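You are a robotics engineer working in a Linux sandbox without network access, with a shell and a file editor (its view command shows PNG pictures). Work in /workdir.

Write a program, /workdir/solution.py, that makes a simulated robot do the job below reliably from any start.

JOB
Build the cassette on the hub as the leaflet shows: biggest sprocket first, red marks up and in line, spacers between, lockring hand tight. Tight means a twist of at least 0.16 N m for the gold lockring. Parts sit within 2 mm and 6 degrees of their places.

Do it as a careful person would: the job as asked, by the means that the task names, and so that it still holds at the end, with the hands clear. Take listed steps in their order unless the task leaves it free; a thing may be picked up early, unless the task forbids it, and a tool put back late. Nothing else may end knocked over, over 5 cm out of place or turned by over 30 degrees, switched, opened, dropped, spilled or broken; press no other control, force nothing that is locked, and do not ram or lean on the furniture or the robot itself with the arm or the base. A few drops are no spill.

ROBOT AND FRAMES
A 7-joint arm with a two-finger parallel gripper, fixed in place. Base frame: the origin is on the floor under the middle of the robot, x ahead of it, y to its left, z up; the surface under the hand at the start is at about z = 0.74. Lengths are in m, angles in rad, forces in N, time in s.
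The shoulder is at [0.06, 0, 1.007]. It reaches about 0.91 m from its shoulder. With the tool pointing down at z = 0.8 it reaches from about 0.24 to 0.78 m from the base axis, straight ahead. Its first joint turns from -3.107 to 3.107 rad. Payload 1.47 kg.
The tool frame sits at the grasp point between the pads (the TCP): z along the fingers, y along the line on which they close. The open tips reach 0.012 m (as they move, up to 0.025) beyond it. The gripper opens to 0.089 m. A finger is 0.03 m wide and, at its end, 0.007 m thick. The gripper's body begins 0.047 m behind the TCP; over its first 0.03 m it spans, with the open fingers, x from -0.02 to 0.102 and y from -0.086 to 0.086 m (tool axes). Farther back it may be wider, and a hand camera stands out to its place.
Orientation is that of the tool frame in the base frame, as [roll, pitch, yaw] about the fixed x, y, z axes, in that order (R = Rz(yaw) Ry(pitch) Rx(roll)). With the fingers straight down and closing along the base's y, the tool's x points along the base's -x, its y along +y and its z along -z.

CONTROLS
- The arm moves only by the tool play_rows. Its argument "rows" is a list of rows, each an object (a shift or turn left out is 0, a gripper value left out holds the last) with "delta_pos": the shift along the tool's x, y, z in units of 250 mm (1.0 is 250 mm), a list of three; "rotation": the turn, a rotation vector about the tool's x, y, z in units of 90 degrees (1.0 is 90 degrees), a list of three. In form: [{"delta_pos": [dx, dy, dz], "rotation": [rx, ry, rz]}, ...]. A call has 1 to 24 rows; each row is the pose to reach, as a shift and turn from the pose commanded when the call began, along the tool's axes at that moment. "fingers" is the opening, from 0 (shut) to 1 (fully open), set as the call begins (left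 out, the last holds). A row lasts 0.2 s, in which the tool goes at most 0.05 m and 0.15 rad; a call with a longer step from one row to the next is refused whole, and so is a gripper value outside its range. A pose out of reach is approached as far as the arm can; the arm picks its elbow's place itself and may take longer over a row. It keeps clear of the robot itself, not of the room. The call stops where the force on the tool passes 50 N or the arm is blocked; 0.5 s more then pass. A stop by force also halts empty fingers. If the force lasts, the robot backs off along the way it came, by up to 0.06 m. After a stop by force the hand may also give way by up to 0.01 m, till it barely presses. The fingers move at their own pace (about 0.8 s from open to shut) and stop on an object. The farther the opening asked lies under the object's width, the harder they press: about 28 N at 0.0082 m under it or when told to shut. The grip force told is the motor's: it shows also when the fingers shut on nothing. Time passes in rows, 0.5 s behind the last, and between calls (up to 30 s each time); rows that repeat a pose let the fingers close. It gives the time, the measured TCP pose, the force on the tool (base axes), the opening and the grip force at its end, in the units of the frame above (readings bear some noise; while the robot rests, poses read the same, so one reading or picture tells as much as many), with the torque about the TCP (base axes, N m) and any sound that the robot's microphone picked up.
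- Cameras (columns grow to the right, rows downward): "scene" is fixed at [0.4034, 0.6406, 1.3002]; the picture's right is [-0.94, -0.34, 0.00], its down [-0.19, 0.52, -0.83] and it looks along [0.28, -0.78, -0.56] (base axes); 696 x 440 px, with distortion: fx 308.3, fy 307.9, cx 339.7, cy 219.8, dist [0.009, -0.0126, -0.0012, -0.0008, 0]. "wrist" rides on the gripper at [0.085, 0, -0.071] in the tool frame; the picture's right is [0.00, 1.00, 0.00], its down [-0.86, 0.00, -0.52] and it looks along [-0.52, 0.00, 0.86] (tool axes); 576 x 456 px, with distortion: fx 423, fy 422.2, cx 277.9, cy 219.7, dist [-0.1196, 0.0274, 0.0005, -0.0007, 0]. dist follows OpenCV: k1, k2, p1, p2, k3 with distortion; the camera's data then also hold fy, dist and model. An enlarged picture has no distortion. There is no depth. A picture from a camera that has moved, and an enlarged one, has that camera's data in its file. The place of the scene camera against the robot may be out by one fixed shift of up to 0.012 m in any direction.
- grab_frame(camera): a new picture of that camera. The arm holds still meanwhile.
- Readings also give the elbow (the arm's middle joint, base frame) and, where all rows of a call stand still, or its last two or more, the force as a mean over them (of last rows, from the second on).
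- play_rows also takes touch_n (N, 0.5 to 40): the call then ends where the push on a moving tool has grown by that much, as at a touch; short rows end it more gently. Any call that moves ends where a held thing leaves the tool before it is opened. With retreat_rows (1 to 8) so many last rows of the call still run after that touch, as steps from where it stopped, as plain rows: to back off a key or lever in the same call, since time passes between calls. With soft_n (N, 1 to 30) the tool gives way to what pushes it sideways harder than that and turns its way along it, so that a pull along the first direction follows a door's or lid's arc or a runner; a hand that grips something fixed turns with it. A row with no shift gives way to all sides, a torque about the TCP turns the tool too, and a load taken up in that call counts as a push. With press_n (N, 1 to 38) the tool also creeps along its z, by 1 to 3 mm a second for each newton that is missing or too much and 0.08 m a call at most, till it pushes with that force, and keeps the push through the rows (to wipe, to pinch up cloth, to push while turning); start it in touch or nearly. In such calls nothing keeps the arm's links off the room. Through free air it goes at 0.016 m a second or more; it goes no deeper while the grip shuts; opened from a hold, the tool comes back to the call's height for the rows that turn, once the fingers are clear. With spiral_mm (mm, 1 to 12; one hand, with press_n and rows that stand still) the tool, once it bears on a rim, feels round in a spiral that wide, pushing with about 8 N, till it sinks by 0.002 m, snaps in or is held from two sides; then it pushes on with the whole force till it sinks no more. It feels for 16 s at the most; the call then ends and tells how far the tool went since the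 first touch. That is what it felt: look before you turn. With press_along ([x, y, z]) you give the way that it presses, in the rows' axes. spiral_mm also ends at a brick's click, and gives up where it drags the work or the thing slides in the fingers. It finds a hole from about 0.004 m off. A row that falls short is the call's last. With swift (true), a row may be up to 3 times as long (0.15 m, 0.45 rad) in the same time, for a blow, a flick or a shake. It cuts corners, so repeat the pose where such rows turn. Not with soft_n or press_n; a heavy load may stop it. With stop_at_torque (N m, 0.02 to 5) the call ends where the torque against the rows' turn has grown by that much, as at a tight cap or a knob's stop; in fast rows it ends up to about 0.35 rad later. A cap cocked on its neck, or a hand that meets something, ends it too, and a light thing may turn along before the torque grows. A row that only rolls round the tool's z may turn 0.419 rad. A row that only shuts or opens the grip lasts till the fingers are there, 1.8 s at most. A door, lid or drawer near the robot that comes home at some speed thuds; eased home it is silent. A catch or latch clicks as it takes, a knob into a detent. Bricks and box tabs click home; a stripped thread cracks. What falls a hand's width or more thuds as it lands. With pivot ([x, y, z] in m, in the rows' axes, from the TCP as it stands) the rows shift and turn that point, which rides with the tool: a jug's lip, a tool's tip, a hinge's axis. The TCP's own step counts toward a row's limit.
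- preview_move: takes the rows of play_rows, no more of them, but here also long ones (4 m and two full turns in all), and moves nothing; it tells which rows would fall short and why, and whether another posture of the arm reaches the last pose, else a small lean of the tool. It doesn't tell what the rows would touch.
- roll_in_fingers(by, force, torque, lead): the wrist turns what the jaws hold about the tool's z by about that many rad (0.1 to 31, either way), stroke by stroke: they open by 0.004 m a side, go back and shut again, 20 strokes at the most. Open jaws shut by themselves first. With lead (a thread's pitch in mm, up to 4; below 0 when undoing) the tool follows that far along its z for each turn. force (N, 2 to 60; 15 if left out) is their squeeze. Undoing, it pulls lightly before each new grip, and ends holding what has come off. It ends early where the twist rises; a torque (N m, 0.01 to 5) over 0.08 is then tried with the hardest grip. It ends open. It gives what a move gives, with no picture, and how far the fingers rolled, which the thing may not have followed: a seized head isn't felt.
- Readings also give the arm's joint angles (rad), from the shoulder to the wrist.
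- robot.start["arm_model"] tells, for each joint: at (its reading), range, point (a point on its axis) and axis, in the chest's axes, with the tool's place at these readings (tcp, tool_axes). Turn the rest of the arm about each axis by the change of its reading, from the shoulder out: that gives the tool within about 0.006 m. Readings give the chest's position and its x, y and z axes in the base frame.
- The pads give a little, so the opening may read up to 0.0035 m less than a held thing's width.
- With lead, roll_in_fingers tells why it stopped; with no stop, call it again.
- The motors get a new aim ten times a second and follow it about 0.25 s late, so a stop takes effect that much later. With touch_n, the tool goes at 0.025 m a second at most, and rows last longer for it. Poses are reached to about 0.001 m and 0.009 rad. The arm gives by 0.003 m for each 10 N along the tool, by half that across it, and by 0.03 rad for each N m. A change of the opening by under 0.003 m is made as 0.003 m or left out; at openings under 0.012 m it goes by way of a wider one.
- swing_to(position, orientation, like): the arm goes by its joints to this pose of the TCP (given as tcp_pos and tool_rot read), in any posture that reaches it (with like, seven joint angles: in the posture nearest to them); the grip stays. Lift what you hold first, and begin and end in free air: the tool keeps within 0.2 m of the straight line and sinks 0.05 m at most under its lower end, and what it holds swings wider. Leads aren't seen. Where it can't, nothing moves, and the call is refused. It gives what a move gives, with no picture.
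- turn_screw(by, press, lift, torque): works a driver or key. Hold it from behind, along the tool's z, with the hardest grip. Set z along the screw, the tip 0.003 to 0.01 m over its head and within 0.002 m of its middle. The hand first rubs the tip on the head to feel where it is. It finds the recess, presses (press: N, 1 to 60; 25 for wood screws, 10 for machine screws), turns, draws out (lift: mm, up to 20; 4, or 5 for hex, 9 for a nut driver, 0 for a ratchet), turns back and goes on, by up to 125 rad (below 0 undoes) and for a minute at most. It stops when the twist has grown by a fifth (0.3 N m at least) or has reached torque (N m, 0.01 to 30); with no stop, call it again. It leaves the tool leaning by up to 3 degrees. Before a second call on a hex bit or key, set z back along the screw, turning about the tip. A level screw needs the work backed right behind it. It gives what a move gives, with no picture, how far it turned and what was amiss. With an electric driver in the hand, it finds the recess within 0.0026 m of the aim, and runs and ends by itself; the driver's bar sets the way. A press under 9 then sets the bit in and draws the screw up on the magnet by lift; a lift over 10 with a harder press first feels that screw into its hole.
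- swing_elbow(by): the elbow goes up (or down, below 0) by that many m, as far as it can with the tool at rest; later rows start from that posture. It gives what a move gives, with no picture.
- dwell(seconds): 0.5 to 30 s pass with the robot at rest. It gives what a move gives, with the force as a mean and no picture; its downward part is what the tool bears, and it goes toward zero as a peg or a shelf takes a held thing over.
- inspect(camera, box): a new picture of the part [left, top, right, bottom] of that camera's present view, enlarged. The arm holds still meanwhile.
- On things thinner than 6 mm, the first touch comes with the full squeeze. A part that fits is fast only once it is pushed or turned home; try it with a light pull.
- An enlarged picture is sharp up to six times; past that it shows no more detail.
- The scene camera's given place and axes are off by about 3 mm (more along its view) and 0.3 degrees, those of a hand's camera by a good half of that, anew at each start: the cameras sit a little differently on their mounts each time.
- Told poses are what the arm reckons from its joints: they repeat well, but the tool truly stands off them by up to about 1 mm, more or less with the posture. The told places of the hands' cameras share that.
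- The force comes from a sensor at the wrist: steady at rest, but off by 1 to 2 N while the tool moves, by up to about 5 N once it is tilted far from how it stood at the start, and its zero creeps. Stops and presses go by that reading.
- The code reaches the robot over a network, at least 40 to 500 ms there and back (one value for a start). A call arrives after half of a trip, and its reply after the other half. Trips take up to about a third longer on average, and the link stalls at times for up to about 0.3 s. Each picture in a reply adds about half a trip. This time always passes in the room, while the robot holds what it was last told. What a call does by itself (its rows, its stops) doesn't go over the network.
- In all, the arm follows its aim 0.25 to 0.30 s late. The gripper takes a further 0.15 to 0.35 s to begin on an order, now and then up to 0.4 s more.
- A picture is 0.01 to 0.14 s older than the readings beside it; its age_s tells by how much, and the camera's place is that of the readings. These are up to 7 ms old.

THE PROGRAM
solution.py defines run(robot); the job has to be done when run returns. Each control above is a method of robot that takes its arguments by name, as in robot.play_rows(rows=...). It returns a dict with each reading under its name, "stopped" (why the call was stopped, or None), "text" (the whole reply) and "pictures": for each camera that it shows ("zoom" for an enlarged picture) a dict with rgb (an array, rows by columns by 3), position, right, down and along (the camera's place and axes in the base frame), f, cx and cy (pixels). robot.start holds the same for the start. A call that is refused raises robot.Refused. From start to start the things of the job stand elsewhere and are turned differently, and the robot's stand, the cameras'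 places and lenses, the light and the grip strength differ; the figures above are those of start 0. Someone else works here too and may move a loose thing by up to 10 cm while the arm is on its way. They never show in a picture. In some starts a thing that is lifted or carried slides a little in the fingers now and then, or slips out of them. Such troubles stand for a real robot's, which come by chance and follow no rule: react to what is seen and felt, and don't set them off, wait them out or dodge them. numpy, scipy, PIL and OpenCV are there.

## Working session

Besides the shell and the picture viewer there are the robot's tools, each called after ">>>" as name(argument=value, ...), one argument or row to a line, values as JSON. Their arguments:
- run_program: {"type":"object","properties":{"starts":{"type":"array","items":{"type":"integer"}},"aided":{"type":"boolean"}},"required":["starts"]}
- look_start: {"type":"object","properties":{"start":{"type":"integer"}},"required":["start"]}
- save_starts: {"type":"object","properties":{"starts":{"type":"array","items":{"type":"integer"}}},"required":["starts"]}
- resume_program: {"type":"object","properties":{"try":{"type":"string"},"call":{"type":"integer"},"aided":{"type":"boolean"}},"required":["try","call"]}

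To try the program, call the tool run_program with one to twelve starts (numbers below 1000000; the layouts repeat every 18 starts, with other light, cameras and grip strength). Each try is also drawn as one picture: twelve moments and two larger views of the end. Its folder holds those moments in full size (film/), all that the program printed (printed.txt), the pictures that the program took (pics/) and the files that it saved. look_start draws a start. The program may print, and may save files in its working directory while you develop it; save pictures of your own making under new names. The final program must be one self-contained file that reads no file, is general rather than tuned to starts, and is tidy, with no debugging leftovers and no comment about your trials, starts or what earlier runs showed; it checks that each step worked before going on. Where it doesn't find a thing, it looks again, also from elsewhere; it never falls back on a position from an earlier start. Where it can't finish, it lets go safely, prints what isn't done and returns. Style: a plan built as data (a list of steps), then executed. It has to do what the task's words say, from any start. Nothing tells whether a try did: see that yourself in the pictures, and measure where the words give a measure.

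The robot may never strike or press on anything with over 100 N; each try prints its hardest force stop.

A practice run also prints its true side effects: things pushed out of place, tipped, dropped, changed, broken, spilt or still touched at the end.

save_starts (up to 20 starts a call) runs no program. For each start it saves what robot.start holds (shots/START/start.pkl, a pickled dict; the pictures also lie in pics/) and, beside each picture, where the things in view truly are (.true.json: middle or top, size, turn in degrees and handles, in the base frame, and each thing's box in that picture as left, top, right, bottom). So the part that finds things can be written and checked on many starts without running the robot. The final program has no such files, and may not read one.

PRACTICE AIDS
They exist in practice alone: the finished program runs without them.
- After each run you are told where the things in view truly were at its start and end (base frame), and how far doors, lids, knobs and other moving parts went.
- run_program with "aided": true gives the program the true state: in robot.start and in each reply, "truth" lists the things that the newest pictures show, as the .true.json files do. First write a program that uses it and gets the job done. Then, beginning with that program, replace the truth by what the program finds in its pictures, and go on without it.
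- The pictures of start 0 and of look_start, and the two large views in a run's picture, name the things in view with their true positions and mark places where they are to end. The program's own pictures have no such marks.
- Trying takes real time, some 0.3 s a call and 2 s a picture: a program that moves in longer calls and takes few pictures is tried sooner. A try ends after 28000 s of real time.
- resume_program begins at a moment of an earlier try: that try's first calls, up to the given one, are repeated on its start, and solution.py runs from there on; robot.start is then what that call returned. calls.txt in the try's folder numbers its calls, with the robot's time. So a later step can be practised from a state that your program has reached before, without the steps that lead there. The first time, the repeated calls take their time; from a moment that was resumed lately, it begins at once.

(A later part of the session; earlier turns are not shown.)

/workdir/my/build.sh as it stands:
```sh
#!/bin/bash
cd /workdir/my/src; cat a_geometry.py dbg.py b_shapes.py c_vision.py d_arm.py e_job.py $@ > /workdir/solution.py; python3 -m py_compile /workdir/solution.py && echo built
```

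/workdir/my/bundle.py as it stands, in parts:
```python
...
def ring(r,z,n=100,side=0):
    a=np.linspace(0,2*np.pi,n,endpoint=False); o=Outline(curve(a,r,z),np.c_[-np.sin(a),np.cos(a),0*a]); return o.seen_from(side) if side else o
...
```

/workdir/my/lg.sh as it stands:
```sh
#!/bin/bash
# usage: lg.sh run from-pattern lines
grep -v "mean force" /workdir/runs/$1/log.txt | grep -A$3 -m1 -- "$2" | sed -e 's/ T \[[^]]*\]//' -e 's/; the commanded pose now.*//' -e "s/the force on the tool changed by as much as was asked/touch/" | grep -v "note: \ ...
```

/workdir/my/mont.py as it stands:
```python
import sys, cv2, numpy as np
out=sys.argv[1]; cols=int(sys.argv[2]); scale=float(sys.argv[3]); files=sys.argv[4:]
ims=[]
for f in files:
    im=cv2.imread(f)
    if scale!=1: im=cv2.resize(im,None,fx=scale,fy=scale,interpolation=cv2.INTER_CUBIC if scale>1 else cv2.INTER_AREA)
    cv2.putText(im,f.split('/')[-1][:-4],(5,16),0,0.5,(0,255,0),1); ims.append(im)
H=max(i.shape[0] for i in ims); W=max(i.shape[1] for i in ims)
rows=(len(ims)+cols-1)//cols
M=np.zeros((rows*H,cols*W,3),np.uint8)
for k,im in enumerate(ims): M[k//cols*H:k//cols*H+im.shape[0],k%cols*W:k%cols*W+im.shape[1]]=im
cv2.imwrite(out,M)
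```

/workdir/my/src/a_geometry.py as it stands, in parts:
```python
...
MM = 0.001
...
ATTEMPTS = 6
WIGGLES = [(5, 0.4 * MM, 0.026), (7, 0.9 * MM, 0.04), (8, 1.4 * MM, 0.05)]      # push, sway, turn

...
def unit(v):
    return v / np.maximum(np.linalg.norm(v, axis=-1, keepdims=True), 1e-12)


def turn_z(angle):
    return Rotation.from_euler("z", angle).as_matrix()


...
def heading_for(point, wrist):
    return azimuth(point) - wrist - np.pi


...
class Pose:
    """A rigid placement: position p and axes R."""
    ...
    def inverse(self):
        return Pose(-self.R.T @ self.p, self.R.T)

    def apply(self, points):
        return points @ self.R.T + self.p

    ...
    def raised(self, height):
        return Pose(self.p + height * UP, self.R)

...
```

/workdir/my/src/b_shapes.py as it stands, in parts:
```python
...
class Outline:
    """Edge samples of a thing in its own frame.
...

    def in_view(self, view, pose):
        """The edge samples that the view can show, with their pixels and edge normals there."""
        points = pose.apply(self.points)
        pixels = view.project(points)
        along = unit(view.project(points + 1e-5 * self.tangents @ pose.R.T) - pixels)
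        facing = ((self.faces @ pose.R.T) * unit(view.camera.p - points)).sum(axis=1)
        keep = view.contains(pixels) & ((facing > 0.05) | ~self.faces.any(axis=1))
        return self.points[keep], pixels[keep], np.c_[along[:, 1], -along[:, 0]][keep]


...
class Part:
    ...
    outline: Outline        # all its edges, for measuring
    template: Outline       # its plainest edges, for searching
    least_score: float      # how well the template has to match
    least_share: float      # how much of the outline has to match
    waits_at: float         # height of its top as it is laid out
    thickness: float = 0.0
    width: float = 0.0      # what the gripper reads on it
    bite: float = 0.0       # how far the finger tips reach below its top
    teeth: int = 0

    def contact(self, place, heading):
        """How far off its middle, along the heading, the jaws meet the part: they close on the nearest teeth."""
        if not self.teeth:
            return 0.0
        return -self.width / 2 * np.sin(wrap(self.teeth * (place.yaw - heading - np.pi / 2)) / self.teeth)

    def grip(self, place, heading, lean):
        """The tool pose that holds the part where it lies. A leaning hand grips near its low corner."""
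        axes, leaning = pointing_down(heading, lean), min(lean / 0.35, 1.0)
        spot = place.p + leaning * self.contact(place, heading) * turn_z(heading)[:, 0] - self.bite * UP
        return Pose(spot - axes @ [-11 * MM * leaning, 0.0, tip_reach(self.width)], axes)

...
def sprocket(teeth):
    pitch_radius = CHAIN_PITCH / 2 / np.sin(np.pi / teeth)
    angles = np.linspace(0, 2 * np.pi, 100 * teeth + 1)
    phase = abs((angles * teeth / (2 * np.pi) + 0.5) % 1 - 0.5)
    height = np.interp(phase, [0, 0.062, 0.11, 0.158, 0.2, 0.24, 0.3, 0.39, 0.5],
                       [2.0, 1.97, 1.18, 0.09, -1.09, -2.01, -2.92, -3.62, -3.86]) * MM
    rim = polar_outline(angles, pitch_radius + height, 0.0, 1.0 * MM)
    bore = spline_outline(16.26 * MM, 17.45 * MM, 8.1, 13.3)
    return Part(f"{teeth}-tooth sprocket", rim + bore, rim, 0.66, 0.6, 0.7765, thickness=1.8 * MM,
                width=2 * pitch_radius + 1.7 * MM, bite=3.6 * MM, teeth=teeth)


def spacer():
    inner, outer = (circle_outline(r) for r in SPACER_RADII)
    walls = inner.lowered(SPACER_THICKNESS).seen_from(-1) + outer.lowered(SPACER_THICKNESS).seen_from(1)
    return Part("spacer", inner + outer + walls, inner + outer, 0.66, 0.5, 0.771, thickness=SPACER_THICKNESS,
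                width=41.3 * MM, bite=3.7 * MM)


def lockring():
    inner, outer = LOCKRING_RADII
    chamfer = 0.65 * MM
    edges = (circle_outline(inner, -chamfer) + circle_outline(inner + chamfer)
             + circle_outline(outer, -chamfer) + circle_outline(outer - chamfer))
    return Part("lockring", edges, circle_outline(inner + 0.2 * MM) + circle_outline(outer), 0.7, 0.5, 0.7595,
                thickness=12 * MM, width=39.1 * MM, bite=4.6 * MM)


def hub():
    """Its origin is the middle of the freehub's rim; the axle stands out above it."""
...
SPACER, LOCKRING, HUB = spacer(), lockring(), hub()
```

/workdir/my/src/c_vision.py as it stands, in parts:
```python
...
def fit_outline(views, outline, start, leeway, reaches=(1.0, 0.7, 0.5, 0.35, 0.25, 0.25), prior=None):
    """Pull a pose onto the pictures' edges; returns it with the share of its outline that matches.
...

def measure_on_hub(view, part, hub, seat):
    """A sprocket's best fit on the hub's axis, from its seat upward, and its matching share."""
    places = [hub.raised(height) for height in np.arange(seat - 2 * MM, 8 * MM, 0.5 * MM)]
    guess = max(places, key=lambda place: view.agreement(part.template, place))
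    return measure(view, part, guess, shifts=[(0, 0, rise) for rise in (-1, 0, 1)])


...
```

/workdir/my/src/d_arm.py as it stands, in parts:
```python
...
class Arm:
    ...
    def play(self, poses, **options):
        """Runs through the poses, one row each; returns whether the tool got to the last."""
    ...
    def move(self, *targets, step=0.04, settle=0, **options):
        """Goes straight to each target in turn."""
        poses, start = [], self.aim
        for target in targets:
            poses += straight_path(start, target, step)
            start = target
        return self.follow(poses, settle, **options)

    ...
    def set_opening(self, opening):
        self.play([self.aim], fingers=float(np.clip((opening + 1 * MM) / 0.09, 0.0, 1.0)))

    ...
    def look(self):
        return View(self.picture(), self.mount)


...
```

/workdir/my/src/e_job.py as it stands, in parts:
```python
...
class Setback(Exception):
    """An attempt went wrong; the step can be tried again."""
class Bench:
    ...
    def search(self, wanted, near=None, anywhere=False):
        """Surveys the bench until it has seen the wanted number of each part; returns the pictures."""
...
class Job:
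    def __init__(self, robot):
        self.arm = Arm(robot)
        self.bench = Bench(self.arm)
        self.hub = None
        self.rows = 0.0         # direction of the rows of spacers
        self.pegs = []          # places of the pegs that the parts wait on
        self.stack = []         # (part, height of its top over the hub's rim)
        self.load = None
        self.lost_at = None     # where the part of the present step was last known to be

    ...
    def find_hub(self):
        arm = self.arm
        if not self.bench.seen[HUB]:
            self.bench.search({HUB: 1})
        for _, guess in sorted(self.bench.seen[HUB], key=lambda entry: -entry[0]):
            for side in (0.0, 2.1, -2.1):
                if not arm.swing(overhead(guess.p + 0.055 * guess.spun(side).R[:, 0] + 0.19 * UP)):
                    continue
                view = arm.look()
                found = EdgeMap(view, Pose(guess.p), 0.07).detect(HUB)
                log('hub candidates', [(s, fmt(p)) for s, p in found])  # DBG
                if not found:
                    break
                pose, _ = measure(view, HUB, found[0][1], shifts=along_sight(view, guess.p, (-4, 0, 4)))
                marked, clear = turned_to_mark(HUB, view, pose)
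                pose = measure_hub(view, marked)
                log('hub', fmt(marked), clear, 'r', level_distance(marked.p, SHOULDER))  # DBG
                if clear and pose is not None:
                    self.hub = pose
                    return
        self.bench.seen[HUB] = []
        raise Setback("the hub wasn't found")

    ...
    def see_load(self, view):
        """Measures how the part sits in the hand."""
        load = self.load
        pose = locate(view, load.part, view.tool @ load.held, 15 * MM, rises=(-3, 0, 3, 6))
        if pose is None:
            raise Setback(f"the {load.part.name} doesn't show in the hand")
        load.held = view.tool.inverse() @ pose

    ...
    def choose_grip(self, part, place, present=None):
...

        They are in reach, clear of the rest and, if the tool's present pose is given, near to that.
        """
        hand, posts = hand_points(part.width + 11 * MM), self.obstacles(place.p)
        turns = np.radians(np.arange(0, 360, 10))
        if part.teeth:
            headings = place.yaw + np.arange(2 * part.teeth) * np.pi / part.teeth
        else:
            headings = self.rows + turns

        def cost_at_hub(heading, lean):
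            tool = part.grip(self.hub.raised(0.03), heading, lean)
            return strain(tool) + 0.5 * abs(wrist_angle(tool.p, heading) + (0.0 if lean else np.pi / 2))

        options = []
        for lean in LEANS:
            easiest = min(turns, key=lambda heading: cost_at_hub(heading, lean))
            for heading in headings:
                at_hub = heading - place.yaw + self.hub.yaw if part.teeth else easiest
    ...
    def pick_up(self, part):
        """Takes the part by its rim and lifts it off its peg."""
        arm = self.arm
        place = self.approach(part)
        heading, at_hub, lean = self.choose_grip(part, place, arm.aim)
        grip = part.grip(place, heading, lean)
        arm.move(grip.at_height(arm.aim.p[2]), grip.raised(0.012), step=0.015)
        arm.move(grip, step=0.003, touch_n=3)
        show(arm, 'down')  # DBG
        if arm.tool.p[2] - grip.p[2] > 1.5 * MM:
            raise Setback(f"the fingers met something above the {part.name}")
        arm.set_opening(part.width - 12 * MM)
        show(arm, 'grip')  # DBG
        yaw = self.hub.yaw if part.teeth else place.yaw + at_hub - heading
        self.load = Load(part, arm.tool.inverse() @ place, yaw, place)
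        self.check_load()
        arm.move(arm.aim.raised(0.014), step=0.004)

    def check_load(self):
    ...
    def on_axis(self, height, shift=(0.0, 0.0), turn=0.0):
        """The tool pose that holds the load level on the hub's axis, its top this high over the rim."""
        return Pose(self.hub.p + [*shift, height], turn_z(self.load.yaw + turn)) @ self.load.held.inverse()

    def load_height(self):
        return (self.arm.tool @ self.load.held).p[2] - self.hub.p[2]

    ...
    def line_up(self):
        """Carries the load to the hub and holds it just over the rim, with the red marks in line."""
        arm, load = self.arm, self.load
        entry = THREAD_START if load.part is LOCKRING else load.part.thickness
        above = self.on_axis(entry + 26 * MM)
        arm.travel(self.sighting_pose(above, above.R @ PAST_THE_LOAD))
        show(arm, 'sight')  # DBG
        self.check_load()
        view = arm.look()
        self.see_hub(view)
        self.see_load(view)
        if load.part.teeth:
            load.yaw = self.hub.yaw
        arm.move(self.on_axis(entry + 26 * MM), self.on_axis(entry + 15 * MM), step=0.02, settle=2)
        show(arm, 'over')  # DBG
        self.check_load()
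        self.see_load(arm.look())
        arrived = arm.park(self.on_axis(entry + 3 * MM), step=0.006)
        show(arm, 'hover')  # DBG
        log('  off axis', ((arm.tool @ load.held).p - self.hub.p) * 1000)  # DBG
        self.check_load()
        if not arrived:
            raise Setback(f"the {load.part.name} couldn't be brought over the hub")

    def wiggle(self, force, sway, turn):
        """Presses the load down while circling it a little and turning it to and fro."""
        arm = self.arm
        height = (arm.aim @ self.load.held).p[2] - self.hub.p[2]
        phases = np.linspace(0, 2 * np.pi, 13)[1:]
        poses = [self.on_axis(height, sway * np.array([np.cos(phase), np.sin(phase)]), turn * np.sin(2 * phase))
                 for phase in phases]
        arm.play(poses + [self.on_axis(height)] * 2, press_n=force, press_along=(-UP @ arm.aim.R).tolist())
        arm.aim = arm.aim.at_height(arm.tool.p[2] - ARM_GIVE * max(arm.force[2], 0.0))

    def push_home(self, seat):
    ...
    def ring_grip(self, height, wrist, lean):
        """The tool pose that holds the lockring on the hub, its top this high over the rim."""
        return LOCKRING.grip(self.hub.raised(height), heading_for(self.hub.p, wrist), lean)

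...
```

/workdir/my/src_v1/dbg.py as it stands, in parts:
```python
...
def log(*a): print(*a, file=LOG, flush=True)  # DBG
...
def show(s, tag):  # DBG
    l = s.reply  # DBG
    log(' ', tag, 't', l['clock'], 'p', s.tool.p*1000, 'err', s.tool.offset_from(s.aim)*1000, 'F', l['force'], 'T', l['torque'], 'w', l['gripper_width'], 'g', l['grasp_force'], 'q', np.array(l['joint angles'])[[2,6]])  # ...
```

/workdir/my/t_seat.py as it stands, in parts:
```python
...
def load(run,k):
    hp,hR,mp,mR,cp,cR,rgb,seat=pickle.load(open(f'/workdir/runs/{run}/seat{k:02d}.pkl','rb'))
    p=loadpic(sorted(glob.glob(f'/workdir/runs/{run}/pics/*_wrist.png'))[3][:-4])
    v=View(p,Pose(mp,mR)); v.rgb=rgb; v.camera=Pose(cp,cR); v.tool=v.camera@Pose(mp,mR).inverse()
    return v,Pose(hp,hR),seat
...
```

View /tmp/v.png

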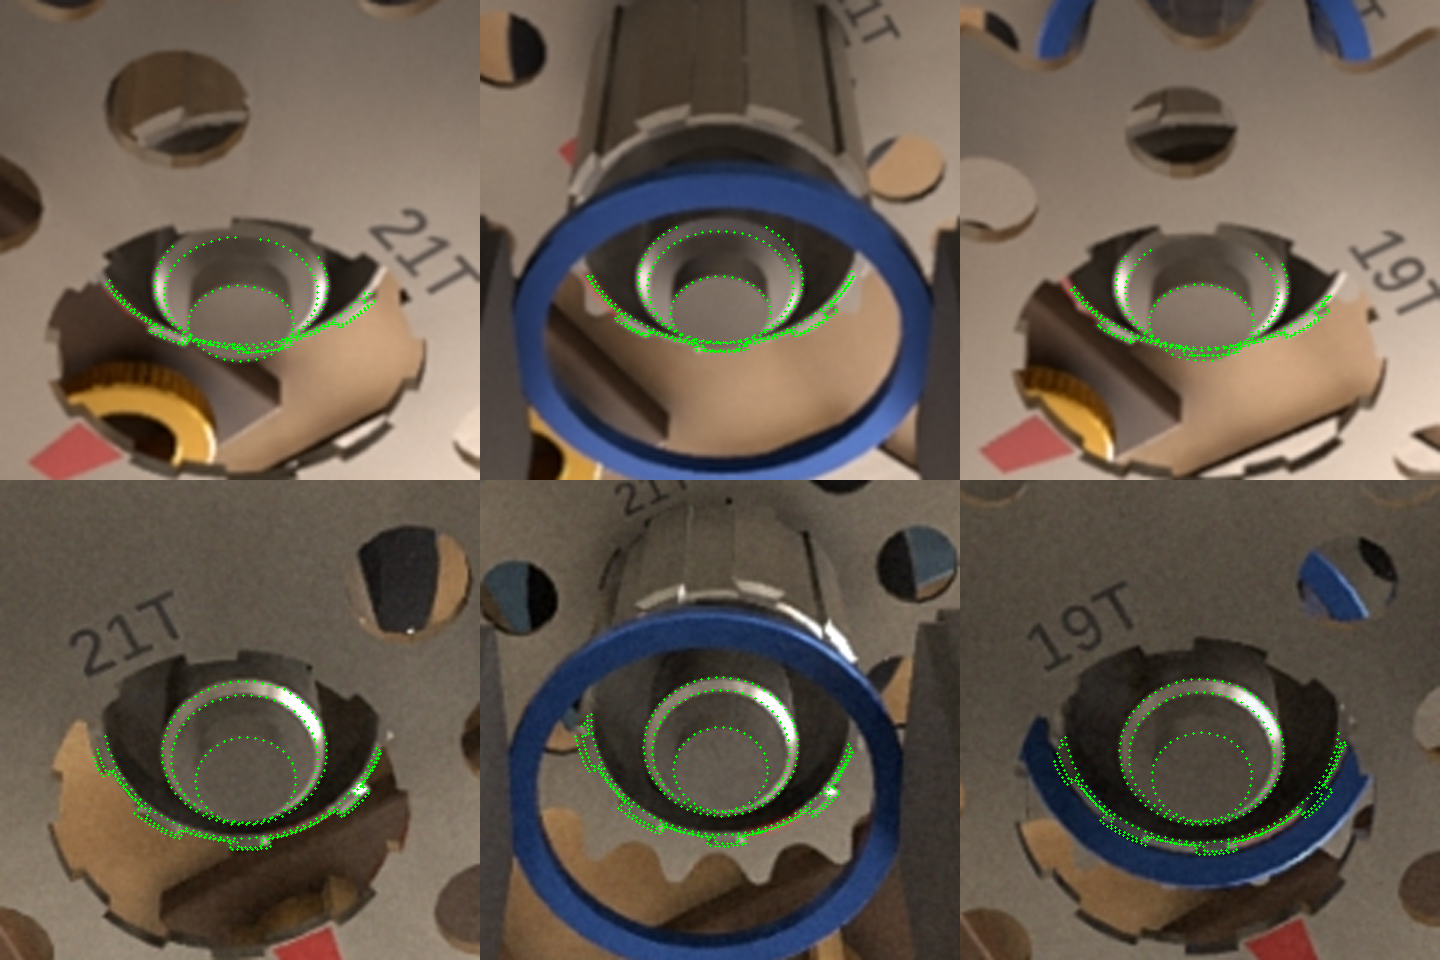

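```bash
cd /workdir/my; cat > ed.py <<'EOF'
import os
os.chdir('/workdir/my/src')
def sub(f,a,b):
    s=open(f).read()
    assert s.count(a)==1,(f,a,s.count(a))
    open(f,'w').write(s.replace(a,b))
def between(f,a,b,new):
    s=open(f).read()
    assert s.count(a)==1,(f,a,s.count(a))
    i=s.index(a); j=s.index(b,i)
    open(f,'w').write(s[:i]+new+s[j:])
EOF
python3 - <<'EOF'
from ed import *
sub('a_geometry.py','WIGGLES = [(5, 0.4 * MM, 0.026), (7, 0.9 * MM, 0.04), (8, 1.4 * MM, 0.05)]      # push, sway, turn',
 'WIGGLES = [(5, 0.4 * MM, 0.026), (5, 0.8 * MM, 0.04), (7, 0.9 * MM, 0.04), (8, 1.4 * MM, 0.05)]     # push, sway, turn')
sub('b_shapes.py','width=2 * pitch_radius + 1.7 * MM, bite=3.6 * MM, teeth=teeth)','width=2 * pitch_radius + 1.7 * MM, bite=(4.3 if teeth > 11 else 3.7) * MM, weight=0.002 * teeth ** 2,\n                teeth=teeth)')
sub('b_shapes.py','width=41.3 * MM, bite=3.7 * MM','width=41.3 * MM, bite=5.0 * MM')
sub('b_shapes.py','inner + outer, 0.66, 0.5, 0.771','inner + outer, 0.66, 0.56, 0.771')
sub('b_shapes.py','bite=4.6 * MM)','bite=4.6 * MM, weight=0.4)')
sub('b_shapes.py','''    teeth: int = 0
''','''    weight: float = 0.0     # N, roughly
    teeth: int = 0
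''')
sub('b_shapes.py','''    def in_view(self, view, pose):''','''    def only(self, keep):
        return Outline(self.points[keep], self.tangents[keep], self.faces[keep])

    def in_view(self, view, pose):''')
sub('c_vision.py','''def measure_on_hub(''','''def hub_drift(view, hub, ring):
    """How far to the picture's side of its known place the hub shows through a held ring; None if it's unclear."""
    eye, points = ring.inverse().apply(view.camera.p), (ring.inverse() @ hub).apply(HUB.outline.points)
    crossing = eye + (points - eye) * eye[2] / (eye[2] - points[:, 2:])
    visible = HUB.outline.only(np.linalg.norm(crossing, axis=1) < 14.8 * MM)
    fits = [fit_outline([view], visible, Pose(hub.p + np.array([x, y, 0]) * MM, hub.R), [2 * MM] * 2 + [1e-4] * 4,
                        reaches=(0.7, 0.5, 0.35, 0.25, 0.25), prior=hub) for x, y in product((-0.8, 0, 0.8), repeat=2)]
    pose, share = max(fits, key=lambda fit: fit[1])
    side = unit(view.camera.R[:, 0] * [1, 1, 0])
    log('   drift', (pose.p - hub.p) * 1000, 'side', side * (side @ (pose.p - hub.p)) * 1000, 'share %.2f' % share)  # DBG
    return side * (side @ (pose.p - hub.p)) if share > 0.42 else None


def measure_on_hub(''')
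f='e_job.py'
sub(f,'''        self.rows = 0.0 ''','''        self.drift = np.zeros(3)    # from where the hub shows from aside to where it shows from right above
        self.rows = 0.0 ''')
sub(f,'''        else:
            headings = self.rows + turns
''','''        elif part is SPACER:        # only along the rows do the jaws miss the ribs that it rests on
            headings = self.rows + np.arange(4) * np.pi / 2
        else:
            headings = turns
''')
sub(f,'''        arm.set_opening(part.width - 12 * MM)
        show(arm, 'grip')  # DBG
''','''        empty = arm.force[2]
        arm.set_opening(part.width - 12 * MM)
        show(arm, 'grip')  # DBG
''')
sub(f,'''        arm.move(arm.aim.raised(0.014), step=0.004)
''','''        arm.move(grip.raised(0.012), step=0.004, settle=3)
        log('  weight %.2f of %.2f' % (empty - arm.force[2], part.weight))  # DBG
        if empty - arm.force[2] > part.weight + 0.7:
            arm.move(grip, step=0.003)
            self.load = None
            raise Setback(f"something else comes up with the {part.name}")
''')
sub(f,'''        return Pose(self.hub.p + [*shift, height], turn_z(self.load.yaw + turn)) @ self.load.held.inverse()
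''','''        return Pose(self.hub.p + self.drift + [*shift, height], turn_z(self.load.yaw + turn)) @ self.load.held.inverse()
''')
sub(f,'''        self.see_load(arm.look())
''','''        view = arm.look()
        self.see_load(view)
        drift = None if load.part is LOCKRING else hub_drift(view, self.hub, view.tool @ load.held)
        self.drift = self.drift if drift is None else drift
''')
sub(f,"((arm.tool @ load.held).p - self.hub.p) * 1000","((arm.tool @ load.held).p - self.hub.p - self.drift) * 1000")
between(f,"    def wiggle(self","        arm.play(poses +",'''    def wiggle(self, force, sway, turn):
        """Presses the load down while circling it a little and turning it to and fro."""
        arm = self.arm
        height = (arm.aim @ self.load.held).p[2] - self.hub.p[2]
        on_rim = self.load_height() > self.load.part.thickness - 1.2 * MM
        middle = -(arm.tool.p - arm.aim.p)[:2] * on_rim
        phases = np.linspace(0, 2 * np.pi, 13)[1:]
        poses = [self.on_axis(height, middle + sway * np.array([np.cos(phase), np.sin(phase)]), turn * np.sin(2 * phase))
                 for phase in phases]
''')
sub(f,"return LOCKRING.grip(self.hub.raised(height), heading_for(self.hub.p, wrist), lean)","return LOCKRING.grip(Pose(self.hub.p + self.drift).raised(height), heading_for(self.hub.p, wrist), lean)")
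EOF
./build.sh
cat > sm.sh <<'EOF'
#!/bin/bash
# compact per-part summary of a run's log
python3 - "$@" <<'PY'
import re,sys
for run in sys.argv[1:]:
    print('##',run); out=''
    for l in open(f'/workdir/runs/{run}/log.txt'):
        if l.startswith('====='):
            if out: print(out)
            out=l[6:].strip().replace('put on the ','').replace('put on ','').replace('-tooth sprocket','T')[:9]+':'
        elif l.startswith('  grip: cost'): g=re.search(r'wrists (\S+) (\S+) lean (\S+) gap (\S+)',l); G=f' w{g[1]}/{g[2]} L{g[3]}'
        elif l.startswith('  weight'): out+=G+' wt'+l.split()[1]
        elif l.startswith('   locate'):
            t=[float(x) for x in re.search(r'tilt \[([^\]]*)\]',l)[1].split()]; s=float(re.search(r'share (\S+)',l)[1])
            if s>0.55 and max(map(abs,t))>3: out+=' TILT%.0f'%max(map(abs,t))
        elif l.startswith('   hub'):
            s=float(re.search(r'share (\S+)',l)[1])
            if s<0.6: out+=' HUB%.2f'%s
        elif l.startswith('   drift'):
            d=[float(x) for x in re.search(r'side \[([^\]]*)\]',l)[1].split()]; out+=' d%.1f,%.1f'%(d[0],d[1])+('' if float(l.split()[-1])>0.42 else '?')
        elif l.startswith('  insert'):
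            w=l.split(); out+=(' g'+w[3]+' >' if not out.endswith('|') and '>' not in out.split('!')[-1] else '')+' '+w[1]
        elif l.startswith('  seat:'): out+=' S'+l.split()[1]+'/'+l.split()[4]
        elif l.startswith('  lies at'): out+=' lies'+re.sub(r'\s+',' ',l[9:].split(']')[0])+']'
        elif l.startswith('   blue'): out+=' blue'+l.split()[1].strip('[]')
        elif l.startswith('TROUBLE'): out+=' !'+l[8:].strip()+'!'
        elif l.startswith('  stroke'): out+=l.strip()[:22]
        elif l.startswith('  ring at'): out+=' %.1f'%float(l.split()[2])
        elif l.startswith('  turned') and abs(float(l.split()[3]))>0.1: out+=' (%s:%s)'%(l.split()[1],l.split()[3])
    print(out)
PY
EOF
chmod +x sm.sh
```

```text
built
```

>>> run_program(
  starts=[7,3],
)

```text
start 7: the program ran to its end; ended at 907 s after 493 calls; force stops 0; side effects: none; picture: runs/025_start7/film.png
truly, at the start (base frame, m): twenty-one tooth sprocket middle [0.378, 0.313, 0.777], turned -62.0 degrees; blue spacer middle [0.584, 0.062, 0.771], turned -39.0 degrees; nineteen tooth sprocket middle [0.456, 0.23, 0.777], turned -59.0 degrees; blue spacer middle [0.633, 0.021, 0.771], turned -39.0 degrees; seventeen tooth sprocket middle [0.527, 0.156, 0.777], turned -23.0 degrees; blue spacer middle [0.683, -0.019, 0.771], turned -39.0 degrees; sixteen tooth sprocket middle [0.456, 0.394, 0.777], turned -74.0 degrees; blue spacer middle [0.624, 0.112, 0.771], turned -39.0 degrees; fifteen tooth sprocket middle [0.52, 0.316, 0.777], turned -38.0 degrees; blue spacer middle [0.674, 0.071, 0.771], turned -39.0 degrees; fourteen tooth sprocket middle [0.588, 0.24, 0.777], turned -29.0 degrees; blue spacer middle [0.723, 0.03, 0.771], turned -39.0 degrees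; thirteen tooth sprocket middle [0.528, 0.455, 0.777], turned -67.0 degrees; blue spacer middle [0.665, 0.161, 0.771], turned -39.0 degrees; twelve tooth sprocket middle [0.59, 0.381, 0.777], turned -76.0 degrees; blue spacer middle [0.714, 0.121, 0.771], turned -39.0 degrees
truly, at the end (base frame, m): twenty-one tooth sprocket middle [0.772, 0.221, 0.825], turned -44.0 degrees; nineteen tooth sprocket middle [0.772, 0.221, 0.829], turned -45.0 degrees; seventeen tooth sprocket middle [0.772, 0.221, 0.833], turned -45.0 degrees; blue spacer middle [0.773, 0.221, 0.856], turned 20.0 degrees; sixteen tooth sprocket middle [0.772, 0.221, 0.837], turned -44.0 degrees; fifteen tooth sprocket middle [0.772, 0.221, 0.842], turned -45.0 degrees; fourteen tooth sprocket middle [0.772, 0.221, 0.846], turned -45.0 degrees; thirteen tooth sprocket middle [0.772, 0.221, 0.85], turned -45.0 degrees; twelve tooth sprocket middle [0.772, 0.221, 0.854], turned -44.0 degrees; eleven tooth sprocket middle [0.772, 0.221, 0.858], turned -45.0 degrees; gold lockring middle [0.772, 0.22, 0.862], turned -142.0 degrees; leaflet middle [0.875, 0.432, 0.873], turned -34.0 degrees; spacer board middle [0.673, 0.071, 0.757], turned -39.0 degrees; white parts box lid flap middle [0.805, 0.018, 0.741], turned to 0.0 degrees (shut 90.0, open 0.0); white parts box right lid wing middle [0.937, 0.034, 0.741], turned to 0.0 degrees (shut 90.0, open 0.0); chain carton middle [1.008, 0.098, 0.75], turned -42.0 degrees
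truly, parts that move: white parts box lid flap turns from 90 (shut) to 0 (open) degrees: 0 at the start, 0 to 0 on the way, 0 at the end; white parts box right lid wing turns from 90 (shut) to 0 (open) degrees: 0 at the start, 0 to 0 on the way, 0 at the end
Trying to put on the 14-tooth sprocket: the 14-tooth sprocket is caught on the hub
Trying to put on the 13-tooth sprocket: the fingers met something above the 13-tooth sprocket
The cassette is built and its lockring is tight.

start 3: the program ran to its end; ended at 947 s after 553 calls; force stops 0; side effects: none; picture: runs/025_start3/film.png
truly, at the start (base frame, m): twenty-one tooth sprocket middle [0.366, 0.298, 0.777], turned -61.0 degrees; blue spacer middle [0.595, 0.083, 0.771], turned -44.0 degrees; nineteen tooth sprocket middle [0.444, 0.215, 0.777], turned -59.0 degrees; blue spacer middle [0.642, 0.039, 0.771], turned -44.0 degrees; seventeen tooth sprocket middle [0.515, 0.142, 0.777], turned -23.0 degrees; blue spacer middle [0.688, -0.006, 0.771], turned -44.0 degrees; sixteen tooth sprocket middle [0.444, 0.379, 0.777], turned -73.0 degrees; blue spacer middle [0.64, 0.129, 0.771], turned -44.0 degrees; fifteen tooth sprocket middle [0.508, 0.302, 0.777], turned -38.0 degrees; blue spacer middle [0.686, 0.085, 0.771], turned -44.0 degrees; fourteen tooth sprocket middle [0.576, 0.226, 0.777], turned -29.0 degrees; blue spacer middle [0.732, 0.041, 0.771], turned -44.0 degrees; thirteen tooth sprocket middle [0.515, 0.44, 0.777], turned -66.0 degrees; blue spacer middle [0.684, 0.175, 0.771], turned -44.0 degrees; twelve tooth sprocket middle [0.578, 0.367, 0.777], turned -76.0 degrees; blue spacer middle [0.73, 0.131, 0.771], turned -44.0 degrees
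truly, at the end (base frame, m): twenty-one tooth sprocket middle [0.772, 0.221, 0.825], turned -45.0 degrees; nineteen tooth sprocket middle [0.772, 0.221, 0.829], turned -45.0 degrees; seventeen tooth sprocket middle [0.772, 0.221, 0.833], turned -45.0 degrees; blue spacer middle [0.773, 0.221, 0.856], turned 20.0 degrees; sixteen tooth sprocket middle [0.772, 0.221, 0.837], turned -45.0 degrees; fifteen tooth sprocket middle [0.772, 0.221, 0.842], turned -46.0 degrees; fourteen tooth sprocket middle [0.772, 0.221, 0.846], turned -44.0 degrees; thirteen tooth sprocket middle [0.772, 0.221, 0.85], turned -44.0 degrees; twelve tooth sprocket middle [0.772, 0.221, 0.854], turned -45.0 degrees; eleven tooth sprocket middle [0.772, 0.221, 0.858], turned -45.0 degrees; gold lockring middle [0.772, 0.22, 0.862], turned -93.0 degrees; leaflet middle [0.873, 0.414, 0.873], turned -44.0 degrees; spacer board middle [0.685, 0.085, 0.757], turned -44.0 degrees; white parts box lid flap middle [0.805, 0.018, 0.741], turned to 0.0 degrees (shut 90.0, open 0.0); white parts box right lid wing middle [0.937, 0.034, 0.741], turned to 0.0 degrees (shut 90.0, open 0.0); chain carton middle [1.008, 0.098, 0.75], turned -42.0 degrees
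truly, parts that move: white parts box lid flap turns from 90 (shut) to 0 (open) degrees: 0 at the start, 0 to 0 on the way, 0 at the end; white parts box right lid wing turns from 90 (shut) to 0 (open) degrees: 0 at the start, 0 to 0 on the way, 0 at the end
Trying to put on the 13-tooth sprocket: the 13-tooth sprocket is caught on the hub
Trying to screw the lockring tight: the fingers missed the lockring
Trying to screw the lockring tight: the fingers missed the lockring
The cassette is built and its lockring is tight.
```

```bash
cd /workdir; my/sm.sh 025_start7 025_start3
```

```text
## 025_start7
look over:
find the :
21T: w42/-2 L16 wt0.80 d0.4,-1.2 g-33.4 > -6.1 -35.1 S-0.61/0.75
spacer 1: w-40/-3 L16 wt0.20 d0.3,-0.8 g-26.9 > -28.4 blue1.
19T: w28/0 L16 wt0.40 d0.3,-1.0 g-27.3 > -1.2 -28.4 S-0.20/0.72
spacer 2: w55/-3 L16 wt0.30 d0.4,-1.1 g-22.6 > -23.9 blue1.
17T: w-17/4 L16 wt0.30 d0.3,-1.2 g-23.0 > -1.5 -24.4 S-0.26/0.71
spacer 3: w46/-3 L16 wt0.40 d0.3,-0.7 g-17.7 > -19.3 blue1.
16T: w51/-6 L16 wt0.40 d0.3,-0.8 g-19.6 > -21.3 S-0.23/0.68
spacer 4: w-39/-3 L16 wt0.50 d-0.0,0.0? g-13.6 > -15.2 blue1.
15T: w6/-4 L16 wt0.20 d0.3,-0.9 g-15.2 > -7.1 -16.9 S-0.15/0.69
spacer 5: w42/-3 L16 wt0.00 d0.4,-1.1 g-10.5 > -11.8 blue1.
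14T: w2/11 L16 wt0.50 d0.1,-0.9 g-10.3 > -10.5 S2.94/0.56 TILT8 lies [-0.06 0.05 -8.77] !the 14-tooth sprocket is caught on the hub! TILT8 w10/11 L16 wt0.10 d0.1,-0.7 g-9.6 > -5.8 -11.2 S-0.28/0.64
spacer 6: w42/-3 L16 wt-0.20 d0.3,-1.0 g-6.0 > -7.3 TILT18 lies [ 0.08 0.78 -8.13]
13T: !the fingers met something above the 13-tooth sprocket! w48/-0 L16 wt0.50 d0.2,-0.7 g-7.3 > -6.7 S-0.42/0.72
spacer 7: w-44/-3 L16 wt0.30 d0.3,-0.8 g-1.0 > -1.5 lies [-0.84 -0.51 -8.77]
12T: w52/2 L16 wt0.20 d0.2,-0.8 g-3.5 > -4.0 S-0.03/0.67
spacer 8: w38/-3 L16 wt0.30 d0.3,-0.7 g2.1 > 1.8 lies [-0.88 -0.17 -4.12]
11T: w15/-12 L16 wt0.20 d0.4,-0.7 g0.2 > -0.8 S-0.13/0.86
set the l: w-4/-3 L16 wt0.40 g14.5 > 14.1 HUB0.43 lies [-0.24 -0.54 13.63]
screw the:stroke 27.0 1.04999999 13.8 13.7 14.0 13.4 13.8 13.0 12.5 12.3 11.7 11.7 11.2 10.8 10.0 10.6 10.0 9.6 9.3 8.6 (37.80:0.14) 8.2 (38.18:0.19) (38.38:0.35)
take the :
## 025_start3
look over:
find the :
21T: w41/-3 L16 wt0.90 d0.1,-0.1 g-33.4 > -5.2 -33.7 S-0.60/0.71
spacer 1: TILT17 w-35/-3 L27 wt0.20 TILT22 d0.0,-0.1 g-22.7 > -23.3 blue1.
19T: w26/0 L16 wt0.70 d0.0,-0.0 g-27.4 > -6.3 -27.9 S-0.47/0.69
spacer 2: TILT18 w-31/-3 L27 wt0.10 TILT22 d0.3,-0.9 g-19.3 > -19.1 blue1.
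17T: w-18/3 L16 wt0.60 d-0.0,0.1 g-22.6 > -22.9 S-0.32/0.67
spacer 3: w-34/-3 L16 wt0.10 d-0.0,0.0 g-17.7 > -0.2 -18.7 blue1.
16T: w50/-5 L16 wt0.20 d-0.1,0.1 g-18.4 > 0.5 -18.5 S-0.15/0.69
spacer 4: w51/-3 L16 wt0.30 d0.1,-0.1 g-12.6 > -12.9 blue1.
15T: w6/-4 L16 wt0.70 d-0.0,0.0 g-15.4 > -16.1 S-0.24/0.68
spacer 5: w47/-3 L16 wt0.30 d-0.0,0.0 g-9.5 > -9.7 blue1.
14T: w1/11 L16 wt0.30 d0.0,-0.1 g-11.1 > -6.3 -12.1 S-0.07/0.71
spacer 6: w48/-3 L16 wt0.30 d0.1,-0.2 g-5.5 > -6.2 blue1.
13T: w48/-0 L16 wt-0.10 d0.1,-0.1 g-6.3 > -5.1 S2.74/0.55 TILT5 lies [ 0.09 -0.31 -6.48] !the 13-tooth sprocket is caught on the hub! TILT4 w-0/-0 L16 wt0.00 d0.0,-0.1 g-3.8 > -5.1 S0.13/0.49
spacer 7: w-38/-3 L16 wt0.20 d0.1,-0.2 g-1.4 > -1.6 lies [-1.1 -0.26 -8.58]
12T: w51/2 L16 wt0.40 d0.1,-0.2 g-2.4 > -3.5 S0.26/0.64
spacer 8: w43/-3 L16 wt0.50 d0.0,-0.0 g2.6 > 2.3 lies [-0.73 -0.05 -4.71]
11T: w30/5 L16 wt0.20 d0.0,-0.1 g1.2 > 0.7 S0.33/0.86
set the l: w18/-3 L16 wt0.30 g14.5 > 14.0 HUB0.37 lies [-0.03 -0.05 14.01]
screw the:stroke 27.0 1.04999999 14.1 13.8 12.7 12.1 12.1 12.7 11.7 11.4 11.1 11.1 10.6 10.1 9.6 9.4 9.5 8.9 9.1 8.1 7.5 7.5 (41.36:0.20) (41.56:0.13) (41.95:0.13) (42.00:0.17) 7.7 !the fingers missed the lockring!stroke 27.0 1.04999999 TILT5 8.8 (1.37:0.11) 8.1 !the fingers missed the lockring!stroke 27.0 1.04999999 TILT4 7.2 (0.04:-0.24) (0.24:0.17) (0.44:0.38)
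take the :
```

```bash
cd /workdir; my/lg.sh 025_start3 "===== put on spacer 1" 16 170; echo; my/lg.sh 025_start7 "===== put on the 13" 14 170; echo; grep -v "mean force" runs/025_start3/log.txt | grep -A44 -m1 "ring at 7.5" | cut -c1-200
```

```text
===== put on spacer 1
  grip: cost 5.3 wrists -35 -3 lean 27 gap 7.9 dist 98 contact 0.0
  above t 71.4 p [729.1 129.7 825.6] err [ 0.11  0.   -0.39 -1.15 -0.86  2.65] F [0.0, 0.1, -0.4] w 0.0528 g 0.0 q [ 0.84 -0.41]
   locate spacer [730.06 131.35 769.9 ] yaw -2.6 tilt [17.42 12.87] share 0.76 True shift [ 0.28 -0.12 -1.1 ] level 0.34
  grip: cost 5.1 wrists -35 -3 lean 27 gap 8.2 dist 98 contact 0.0
  down t 75.8 p [730.  131.5 790.5] err [ 0.74  0.98 -0.89 -1.15 -0.86  3.65] F [0.2, 0.1, -0.5] w 0.0528 g 0.0 q [ 0.78 -0.41]
  grip t 76.9 p [730.  131.5 790.5] err [ 0.74  0.98 -0.89 -1.15 -0.86  3.65] F [0.1, 0.1, -0.1] w 0.0404 g 26.6 q [ 0.78 -0.41]
  weight 0.20 of 0.00
  sight t 82.3 p [668.1 191.3 906.9] err [ 0.35  0.09  0.   -0.32  0.58  1.77] F [-0.3, 0.1, -0.5] w 0.0404 g 27.1 q [-0.32  0.18]
   hub [771.85 220.3  860.  ] yaw -134.7 tilt [0.   0.01] share 0.62 moved [-0.27  0.14 -0.17]
   locate spacer [674.43 192.82 890.29] yaw -31.4 tilt [-21.56  -2.54] share 0.71 True shift [-1.39  0.47  2.29] level 0.34
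  over t 87.7 p [772.5 220.  895.2] err [ 0.1   0.42 -0.13 -1.54  0.29  0.71] F [0.3, -0.2, -0.4] w 0.0404 g 27.1 q [0.13 0.04]
   locate spacer [771.81 220.5  877.62] yaw -28.9 tilt [-0.72 -0.29] share 0.72 True shift [-0.01 -0.01  0.29] level 0.0
   drift [ 0.52  0.04 -0.  ] side [ 0.04 -0.12 -0.  ] share 0.60
  hover t 89.9 p [773.2 219.9 882.9] err [ 0.53  0.16 -0.14  2.1  -1.9  -0.32] F [0.0, 0.0, -0.1] w 0.0404 g 26.9 q [0.13 0.04]
  off axis [0.57 0.2  5.22]
  insert -23.3 goal -22.7 seat -31.0 t 93.7 p [773.4 220.1 854.4] err [ 0.73  0.36  2.44  1.88 -4.08  1.24] F [-1.6, -0.5, 3.4] w 0.0404 g 26.9 q [0.12 0.04]

===== put on the 13-tooth sprocket
  grip: cost 3.3 wrists 48 -0 lean 16 gap 34.2 dist 337 contact 3.3
   note: ['out of reach, approached as far as the arm can: row 11 (row 11: joint 1 at its end (1 is at the shoulder); short by 0.015 m and 0.017 rad)']
   not arrived [ 29.42 -33.09  88.68   3.57   3.13  50.4 ] None
  above t 452.1 p [560.6 424.4 912.7] err [0. 0. 0. 0. 0. 0.] F [-0.2, 0.5, -0.4] w 0.0661 g 0.1 q [-1.57  1.38]
   locate 13-tooth sprocket [529.24 454.97 778.83] yaw -156.7 tilt [-0.07  0.  ] share 0.92 True shift [-2.27 -2.51  2.33] level 0.0
  grip: cost 3.5 wrists 48 -0 lean 16 gap 30.8 dist 337 contact 3.3
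   note: ['out of reach, approached as far as the arm can: row 1 (row 1: joint 1 at its end (1 is at the shoulder); short by 0.014 m and 0.017 rad)']
   not arrived [ 32.29 -31.39 102.56   1.59   1.18  57.25] None
   note: ['out of reach, approached as far as the arm can: row 6 (row 6: joint 1 at its end (1 is at the shoulder); short by 0.005 m and 0.0 rad)']
   not arrived [ 15.75 -15.74  52.56   2.87   1.6   26.26] None
  down t 455.7 p [558.5 425.8 900. ] err [0. 0. 0. 0. 0. 0.] F [0.2, 0.3, -0.2] w 0.0661 g 0.0 q [-1.53  1.41]
TROUBLE the fingers met something above the 13-tooth sprocket
   note: ['out of reach, approached as far as the arm can: row 2 (row 2: joint 1 at its end (1 is at the shoulder); short by 0.005 m and 0.0 rad)']
   not arrived [  1.1   -0.9  -20.6   -0.05  -2.    -0.  ] None
```

```bash
cd /workdir; grep -v "mean force" runs/025_start3/log.txt | tail -52 | sed -e 's/; the commanded pose now.*//' | grep -v "note: ..stopped" | cut -c1-200; grep -h "note" runs/025_start*/log.txt runs/024_start0/log.txt | grep -v "mean force\|stopped in row" | cut -c1-200 | sed 's/[0-9.]\+/N/g' | sort | uniq -c
```

```text
   note: ['stops so far: 1']
   note: ['stops so far: 1']
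   note: ['stops so far: 1']
  regrip t 898.8 p [772.3 219.  890.7] err [ 0.5  -0.12 -0.29 -0.54 -1.33 -1.9 ] F [1.2, 0.0, -0.7] T [0.03, 0.05, 0.0] w 0.0388 g 27.7 q [ 0.13 -1.31]
   note: ['stops so far: 1', 'stopped in row 3: the held thing left the tool; the commanded pose is now the measured one']
   not arrived [   1.04   -2.6     6.87    2.22   -5.19 1729.55] stopped in row 3: the held thing left the tool; the commanded pose is now the measured one
  turned 0.37 twist -0.02 t 900.5 p [772.2 218.6 897.2] err [0. 0. 0. 0. 0. 0.] F [-0.3, -0.2, 0.3] T [0.01, 0.01, -0.02] w 0.0244 g 0.1 q [ 0.05 -0.99]
   not arrived [ 0.91 -1.96  6.41 -0.34 -4.21 -2.64] None
  turned 0.57 twist 0.04 t 901.9 p [772.1 217.5 897. ] err [ 0.91 -1.96  0.   -0.34 -4.21 -2.64] F [-1.9, -1.7, 7.4] T [0.04, 0.16, 0.05] w 0.0281 g 0.2 q [-0.03 -0.78]
   not arrived [ 1.77 -1.66  6.14  4.71 -9.78  1.27] None
  turned 0.77 twist 0.07 t 903.3 p [772.8 218.  896.7] err [ 1.77 -1.66  0.    4.71 -9.78  1.27] F [-3.2, -1.9, 12.4] T [0.03, 0.14, 0.08] w 0.0284 g 1.6 q [-0.12 -0.56]
   not arrived [  3.89  -1.58   6.58   6.55 -25.12  -3.67] None
  turned 0.97 twist 0.01 t 906.0 p [774.8 218.3 897.1] err [0. 0. 0. 0. 0. 0.] F [-1.2, -1.5, 16.9] T [-0.06, -0.02, 0.02] w 0.024 g 0.6 q [-0.23 -0.29]
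   not arrived [  4.46  -3.32   5.81  -9.41 -15.7   -0.25] None
  turned 1.17 twist 0.10 t 908.0 p [775.3 216.8 896.3] err [0. 0. 0. 0. 0. 0.] F [4.0, -4.1, 21.4] T [-0.34, -0.18, 0.1] w 0.0232 g 2.6 q [-0.37 -0.02]
   not arrived [  1.98   1.64   6.34  -0.54 -10.75   0.81] None
  turned 1.37 twist 0.11 t 910.2 p [772.8 222.  896.8] err [  1.98   1.64   0.    -0.54 -10.75   0.81] F [6.1, -2.0, 26.6] T [-0.52, -0.23, 0.12] w 0.0276 g 5.3 q [-0.48  0.24]
   note: ['stops so far: 1', 'stopped in row 2: the held thing left the tool; the commanded pose is now the measured one']
   not arrived [  1.35   1.19   6.18  -1.23 -15.78  99.73] stopped in row 2: the held thing left the tool; the commanded pose is now the measured one
  turned 1.47 twist -0.01 t 911.3 p [772.2 221.8 896.6] err [0. 0. 0. 0. 0. 0.] F [-1.5, 0.2, 1.9] T [0.0, -0.09, -0.01] w 0.0281 g 0.0 q [-0.54  0.37]
   not arrived [ 2.61 -1.53  6.49  3.41 -8.27 -6.99] None
  turned 1.68 twist 0.05 t 912.7 p [773.5 219.2 896.9] err [0. 0. 0. 0. 0. 0.] F [0.6, -1.1, 7.1] T [-0.1, -0.06, 0.05] w 0.0284 g 1.0 q [-0.62  0.61]
   not arrived [ 0.31 -1.37  6.53  2.65 -3.58  7.09] None
  turned 1.88 twist 0.07 t 914.1 p [771.3 219.6 896.9] err [ 0.31 -1.37  0.    2.65 -3.58  7.09] F [1.2, -2.4, 13.3] T [-0.02, -0.05, 0.07] w 0.0284 g 0.8 q [-0.69  0.83]
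   not arrived [ 0.36 -1.98  6.66 -4.1  -9.42  3.65] None
  turned 2.08 twist 0.03 t 916.3 p [771.5 219.2 897. ] err [ 0.36 -1.98  0.   -4.1  -9.42  3.65] F [-3.3, -4.8, 21.1] T [-0.13, 0.09, 0.03] w 0.0232 g 2.9 q [-0.74  1.05]
   note: ['stops so far: 1']
   not arrived [  0.2   -0.42 -12.79   1.47   7.52  -4.27] None
   locate lockring [772.05 220.31 868.11] yaw -134.4 tilt [-2.96 -1.52] share 0.67 True shift [-0.06 -0.48 -0.79] level 0.0
  ring at 8.05
   note: ['stops so far: 1']
   not arrived [  0.1   -1.22 -11.3   -0.16  22.56  -2.06] None
  regrip t 926.3 p [771.8 218.  878.9] err [-0.   -1.12  0.   -3.9  19.77 -1.9 ] F [7.4, -1.4, -5.1] T [0.0, -0.11, -0.13] w 0.0504 g 27.2 q [ 0.23 -1.26]
TROUBLE the fingers missed the lockring
   note: ['stops so far: 1']
   not arrived [-1.3   2.28  4.   -4.54 21.72  4.99] None
  stroke 27.0 1.0499999999999998
   locate lockring [772.1  220.3  867.25] yaw -134.5 tilt [-4.34  0.88] share 0.64 True shift [ 0.03 -0.1  -0.85] level 0.34
  ring at 7.20
   note: ['stops so far: 1']
   note: ['stops so far: 1']
  regrip t 938.7 p [772.3 219.  889.5] err [ 0.5  -0.12  0.16  2.6  -5.67  5.28] F [1.5, -0.3, -0.2] T [0.05, 0.0, -0.02] w 0.0388 g 27.9 q [ 0.24 -1.28]
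   note: ['stops so far: 1', 'stopped in row 2: the torque grew by the amount asked; the commanded pose is now the measured one']
   not arrived [  -0.06   -4.4     3.51  -12.71   -8.33 2050.6 ] stopped in row 2: the torque grew by the amount asked; the commanded pose is now the measured one
  turned 0.04 twist -0.24 t 939.6 p [771.1 216.8 892.2] err [0. 0. 0. 0. 0. 0.] F [-7.9, -2.9, 4.3] T [-0.08, -0.04, -0.22] w 0.0376 g 26.0 q [ 0.24 -1.24]
   not arrived [-0.62 -1.82  4.6  -4.06  3.6   8.72] None
  turned 0.24 twist 0.17 t 941.0 p [770.9 217.4 893.6] err [-0.62 -1.82  0.   -4.06  3.6   8.72] F [-8.5, -5.3, 8.8] T [-0.06, 0.26, 0.18] w 0.0369 g 22.4 q [ 0.19 -1.07]
   not arrived [ 0.19 -1.06  5.83  4.5   6.2  12.9 ] None
  turned 0.44 twist 0.38 t 942.8 p [771.5 218.3 894.8] err [ 0.19 -1.06  0.    4.5   6.2  12.9 ] F [-10.1, -5.3, 14.2] T [0.0, 0.55, 0.39] w 0.0372 g 23.9 q [ 0.13 -0.88]
===== take the hand away
   note: ['stops so far: 1']
   not arrived [  1.09   1.34 -13.1    3.43   4.78   4.99] None
      5    note: ['out of reach, approached as far as the arm can: row N (row N: joint N at its end (N is at the shoulder); short by N m and N rad)']
     12    note: ['stops so far: N']
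```

```bash
cd /workdir; python3 - <<'EOF'
import glob,os
run='025_start3'
calls=[l.split() for l in open(f'/workdir/runs/{run}/calls.txt')]
grabs=[float(c[1]) for c in calls if len(c)>3 and c[3]=='grab_frame']
pics=sorted(glob.glob(f'/workdir/runs/{run}/pics/*_wrist.png'))[1:]
sel=[p for p,g in zip(pics,grabs) if 60<g<90][:4]+pics[-4:-1:2]
print(sel)
os.system('python3 my/mont.py /tmp/v.png 3 0.85 '+' '.join(sel))
EOF
```

```text
['/workdir/runs/025_start3/pics/042_wrist.png', '/workdir/runs/025_start3/pics/046_wrist.png', '/workdir/runs/025_start3/pics/054_wrist.png', '/workdir/runs/025_start3/pics/057_wrist.png', '/workdir/runs/025_start3/pics/569_wrist.png', '/workdir/runs/025_start3/pics/593_wrist.png']
```

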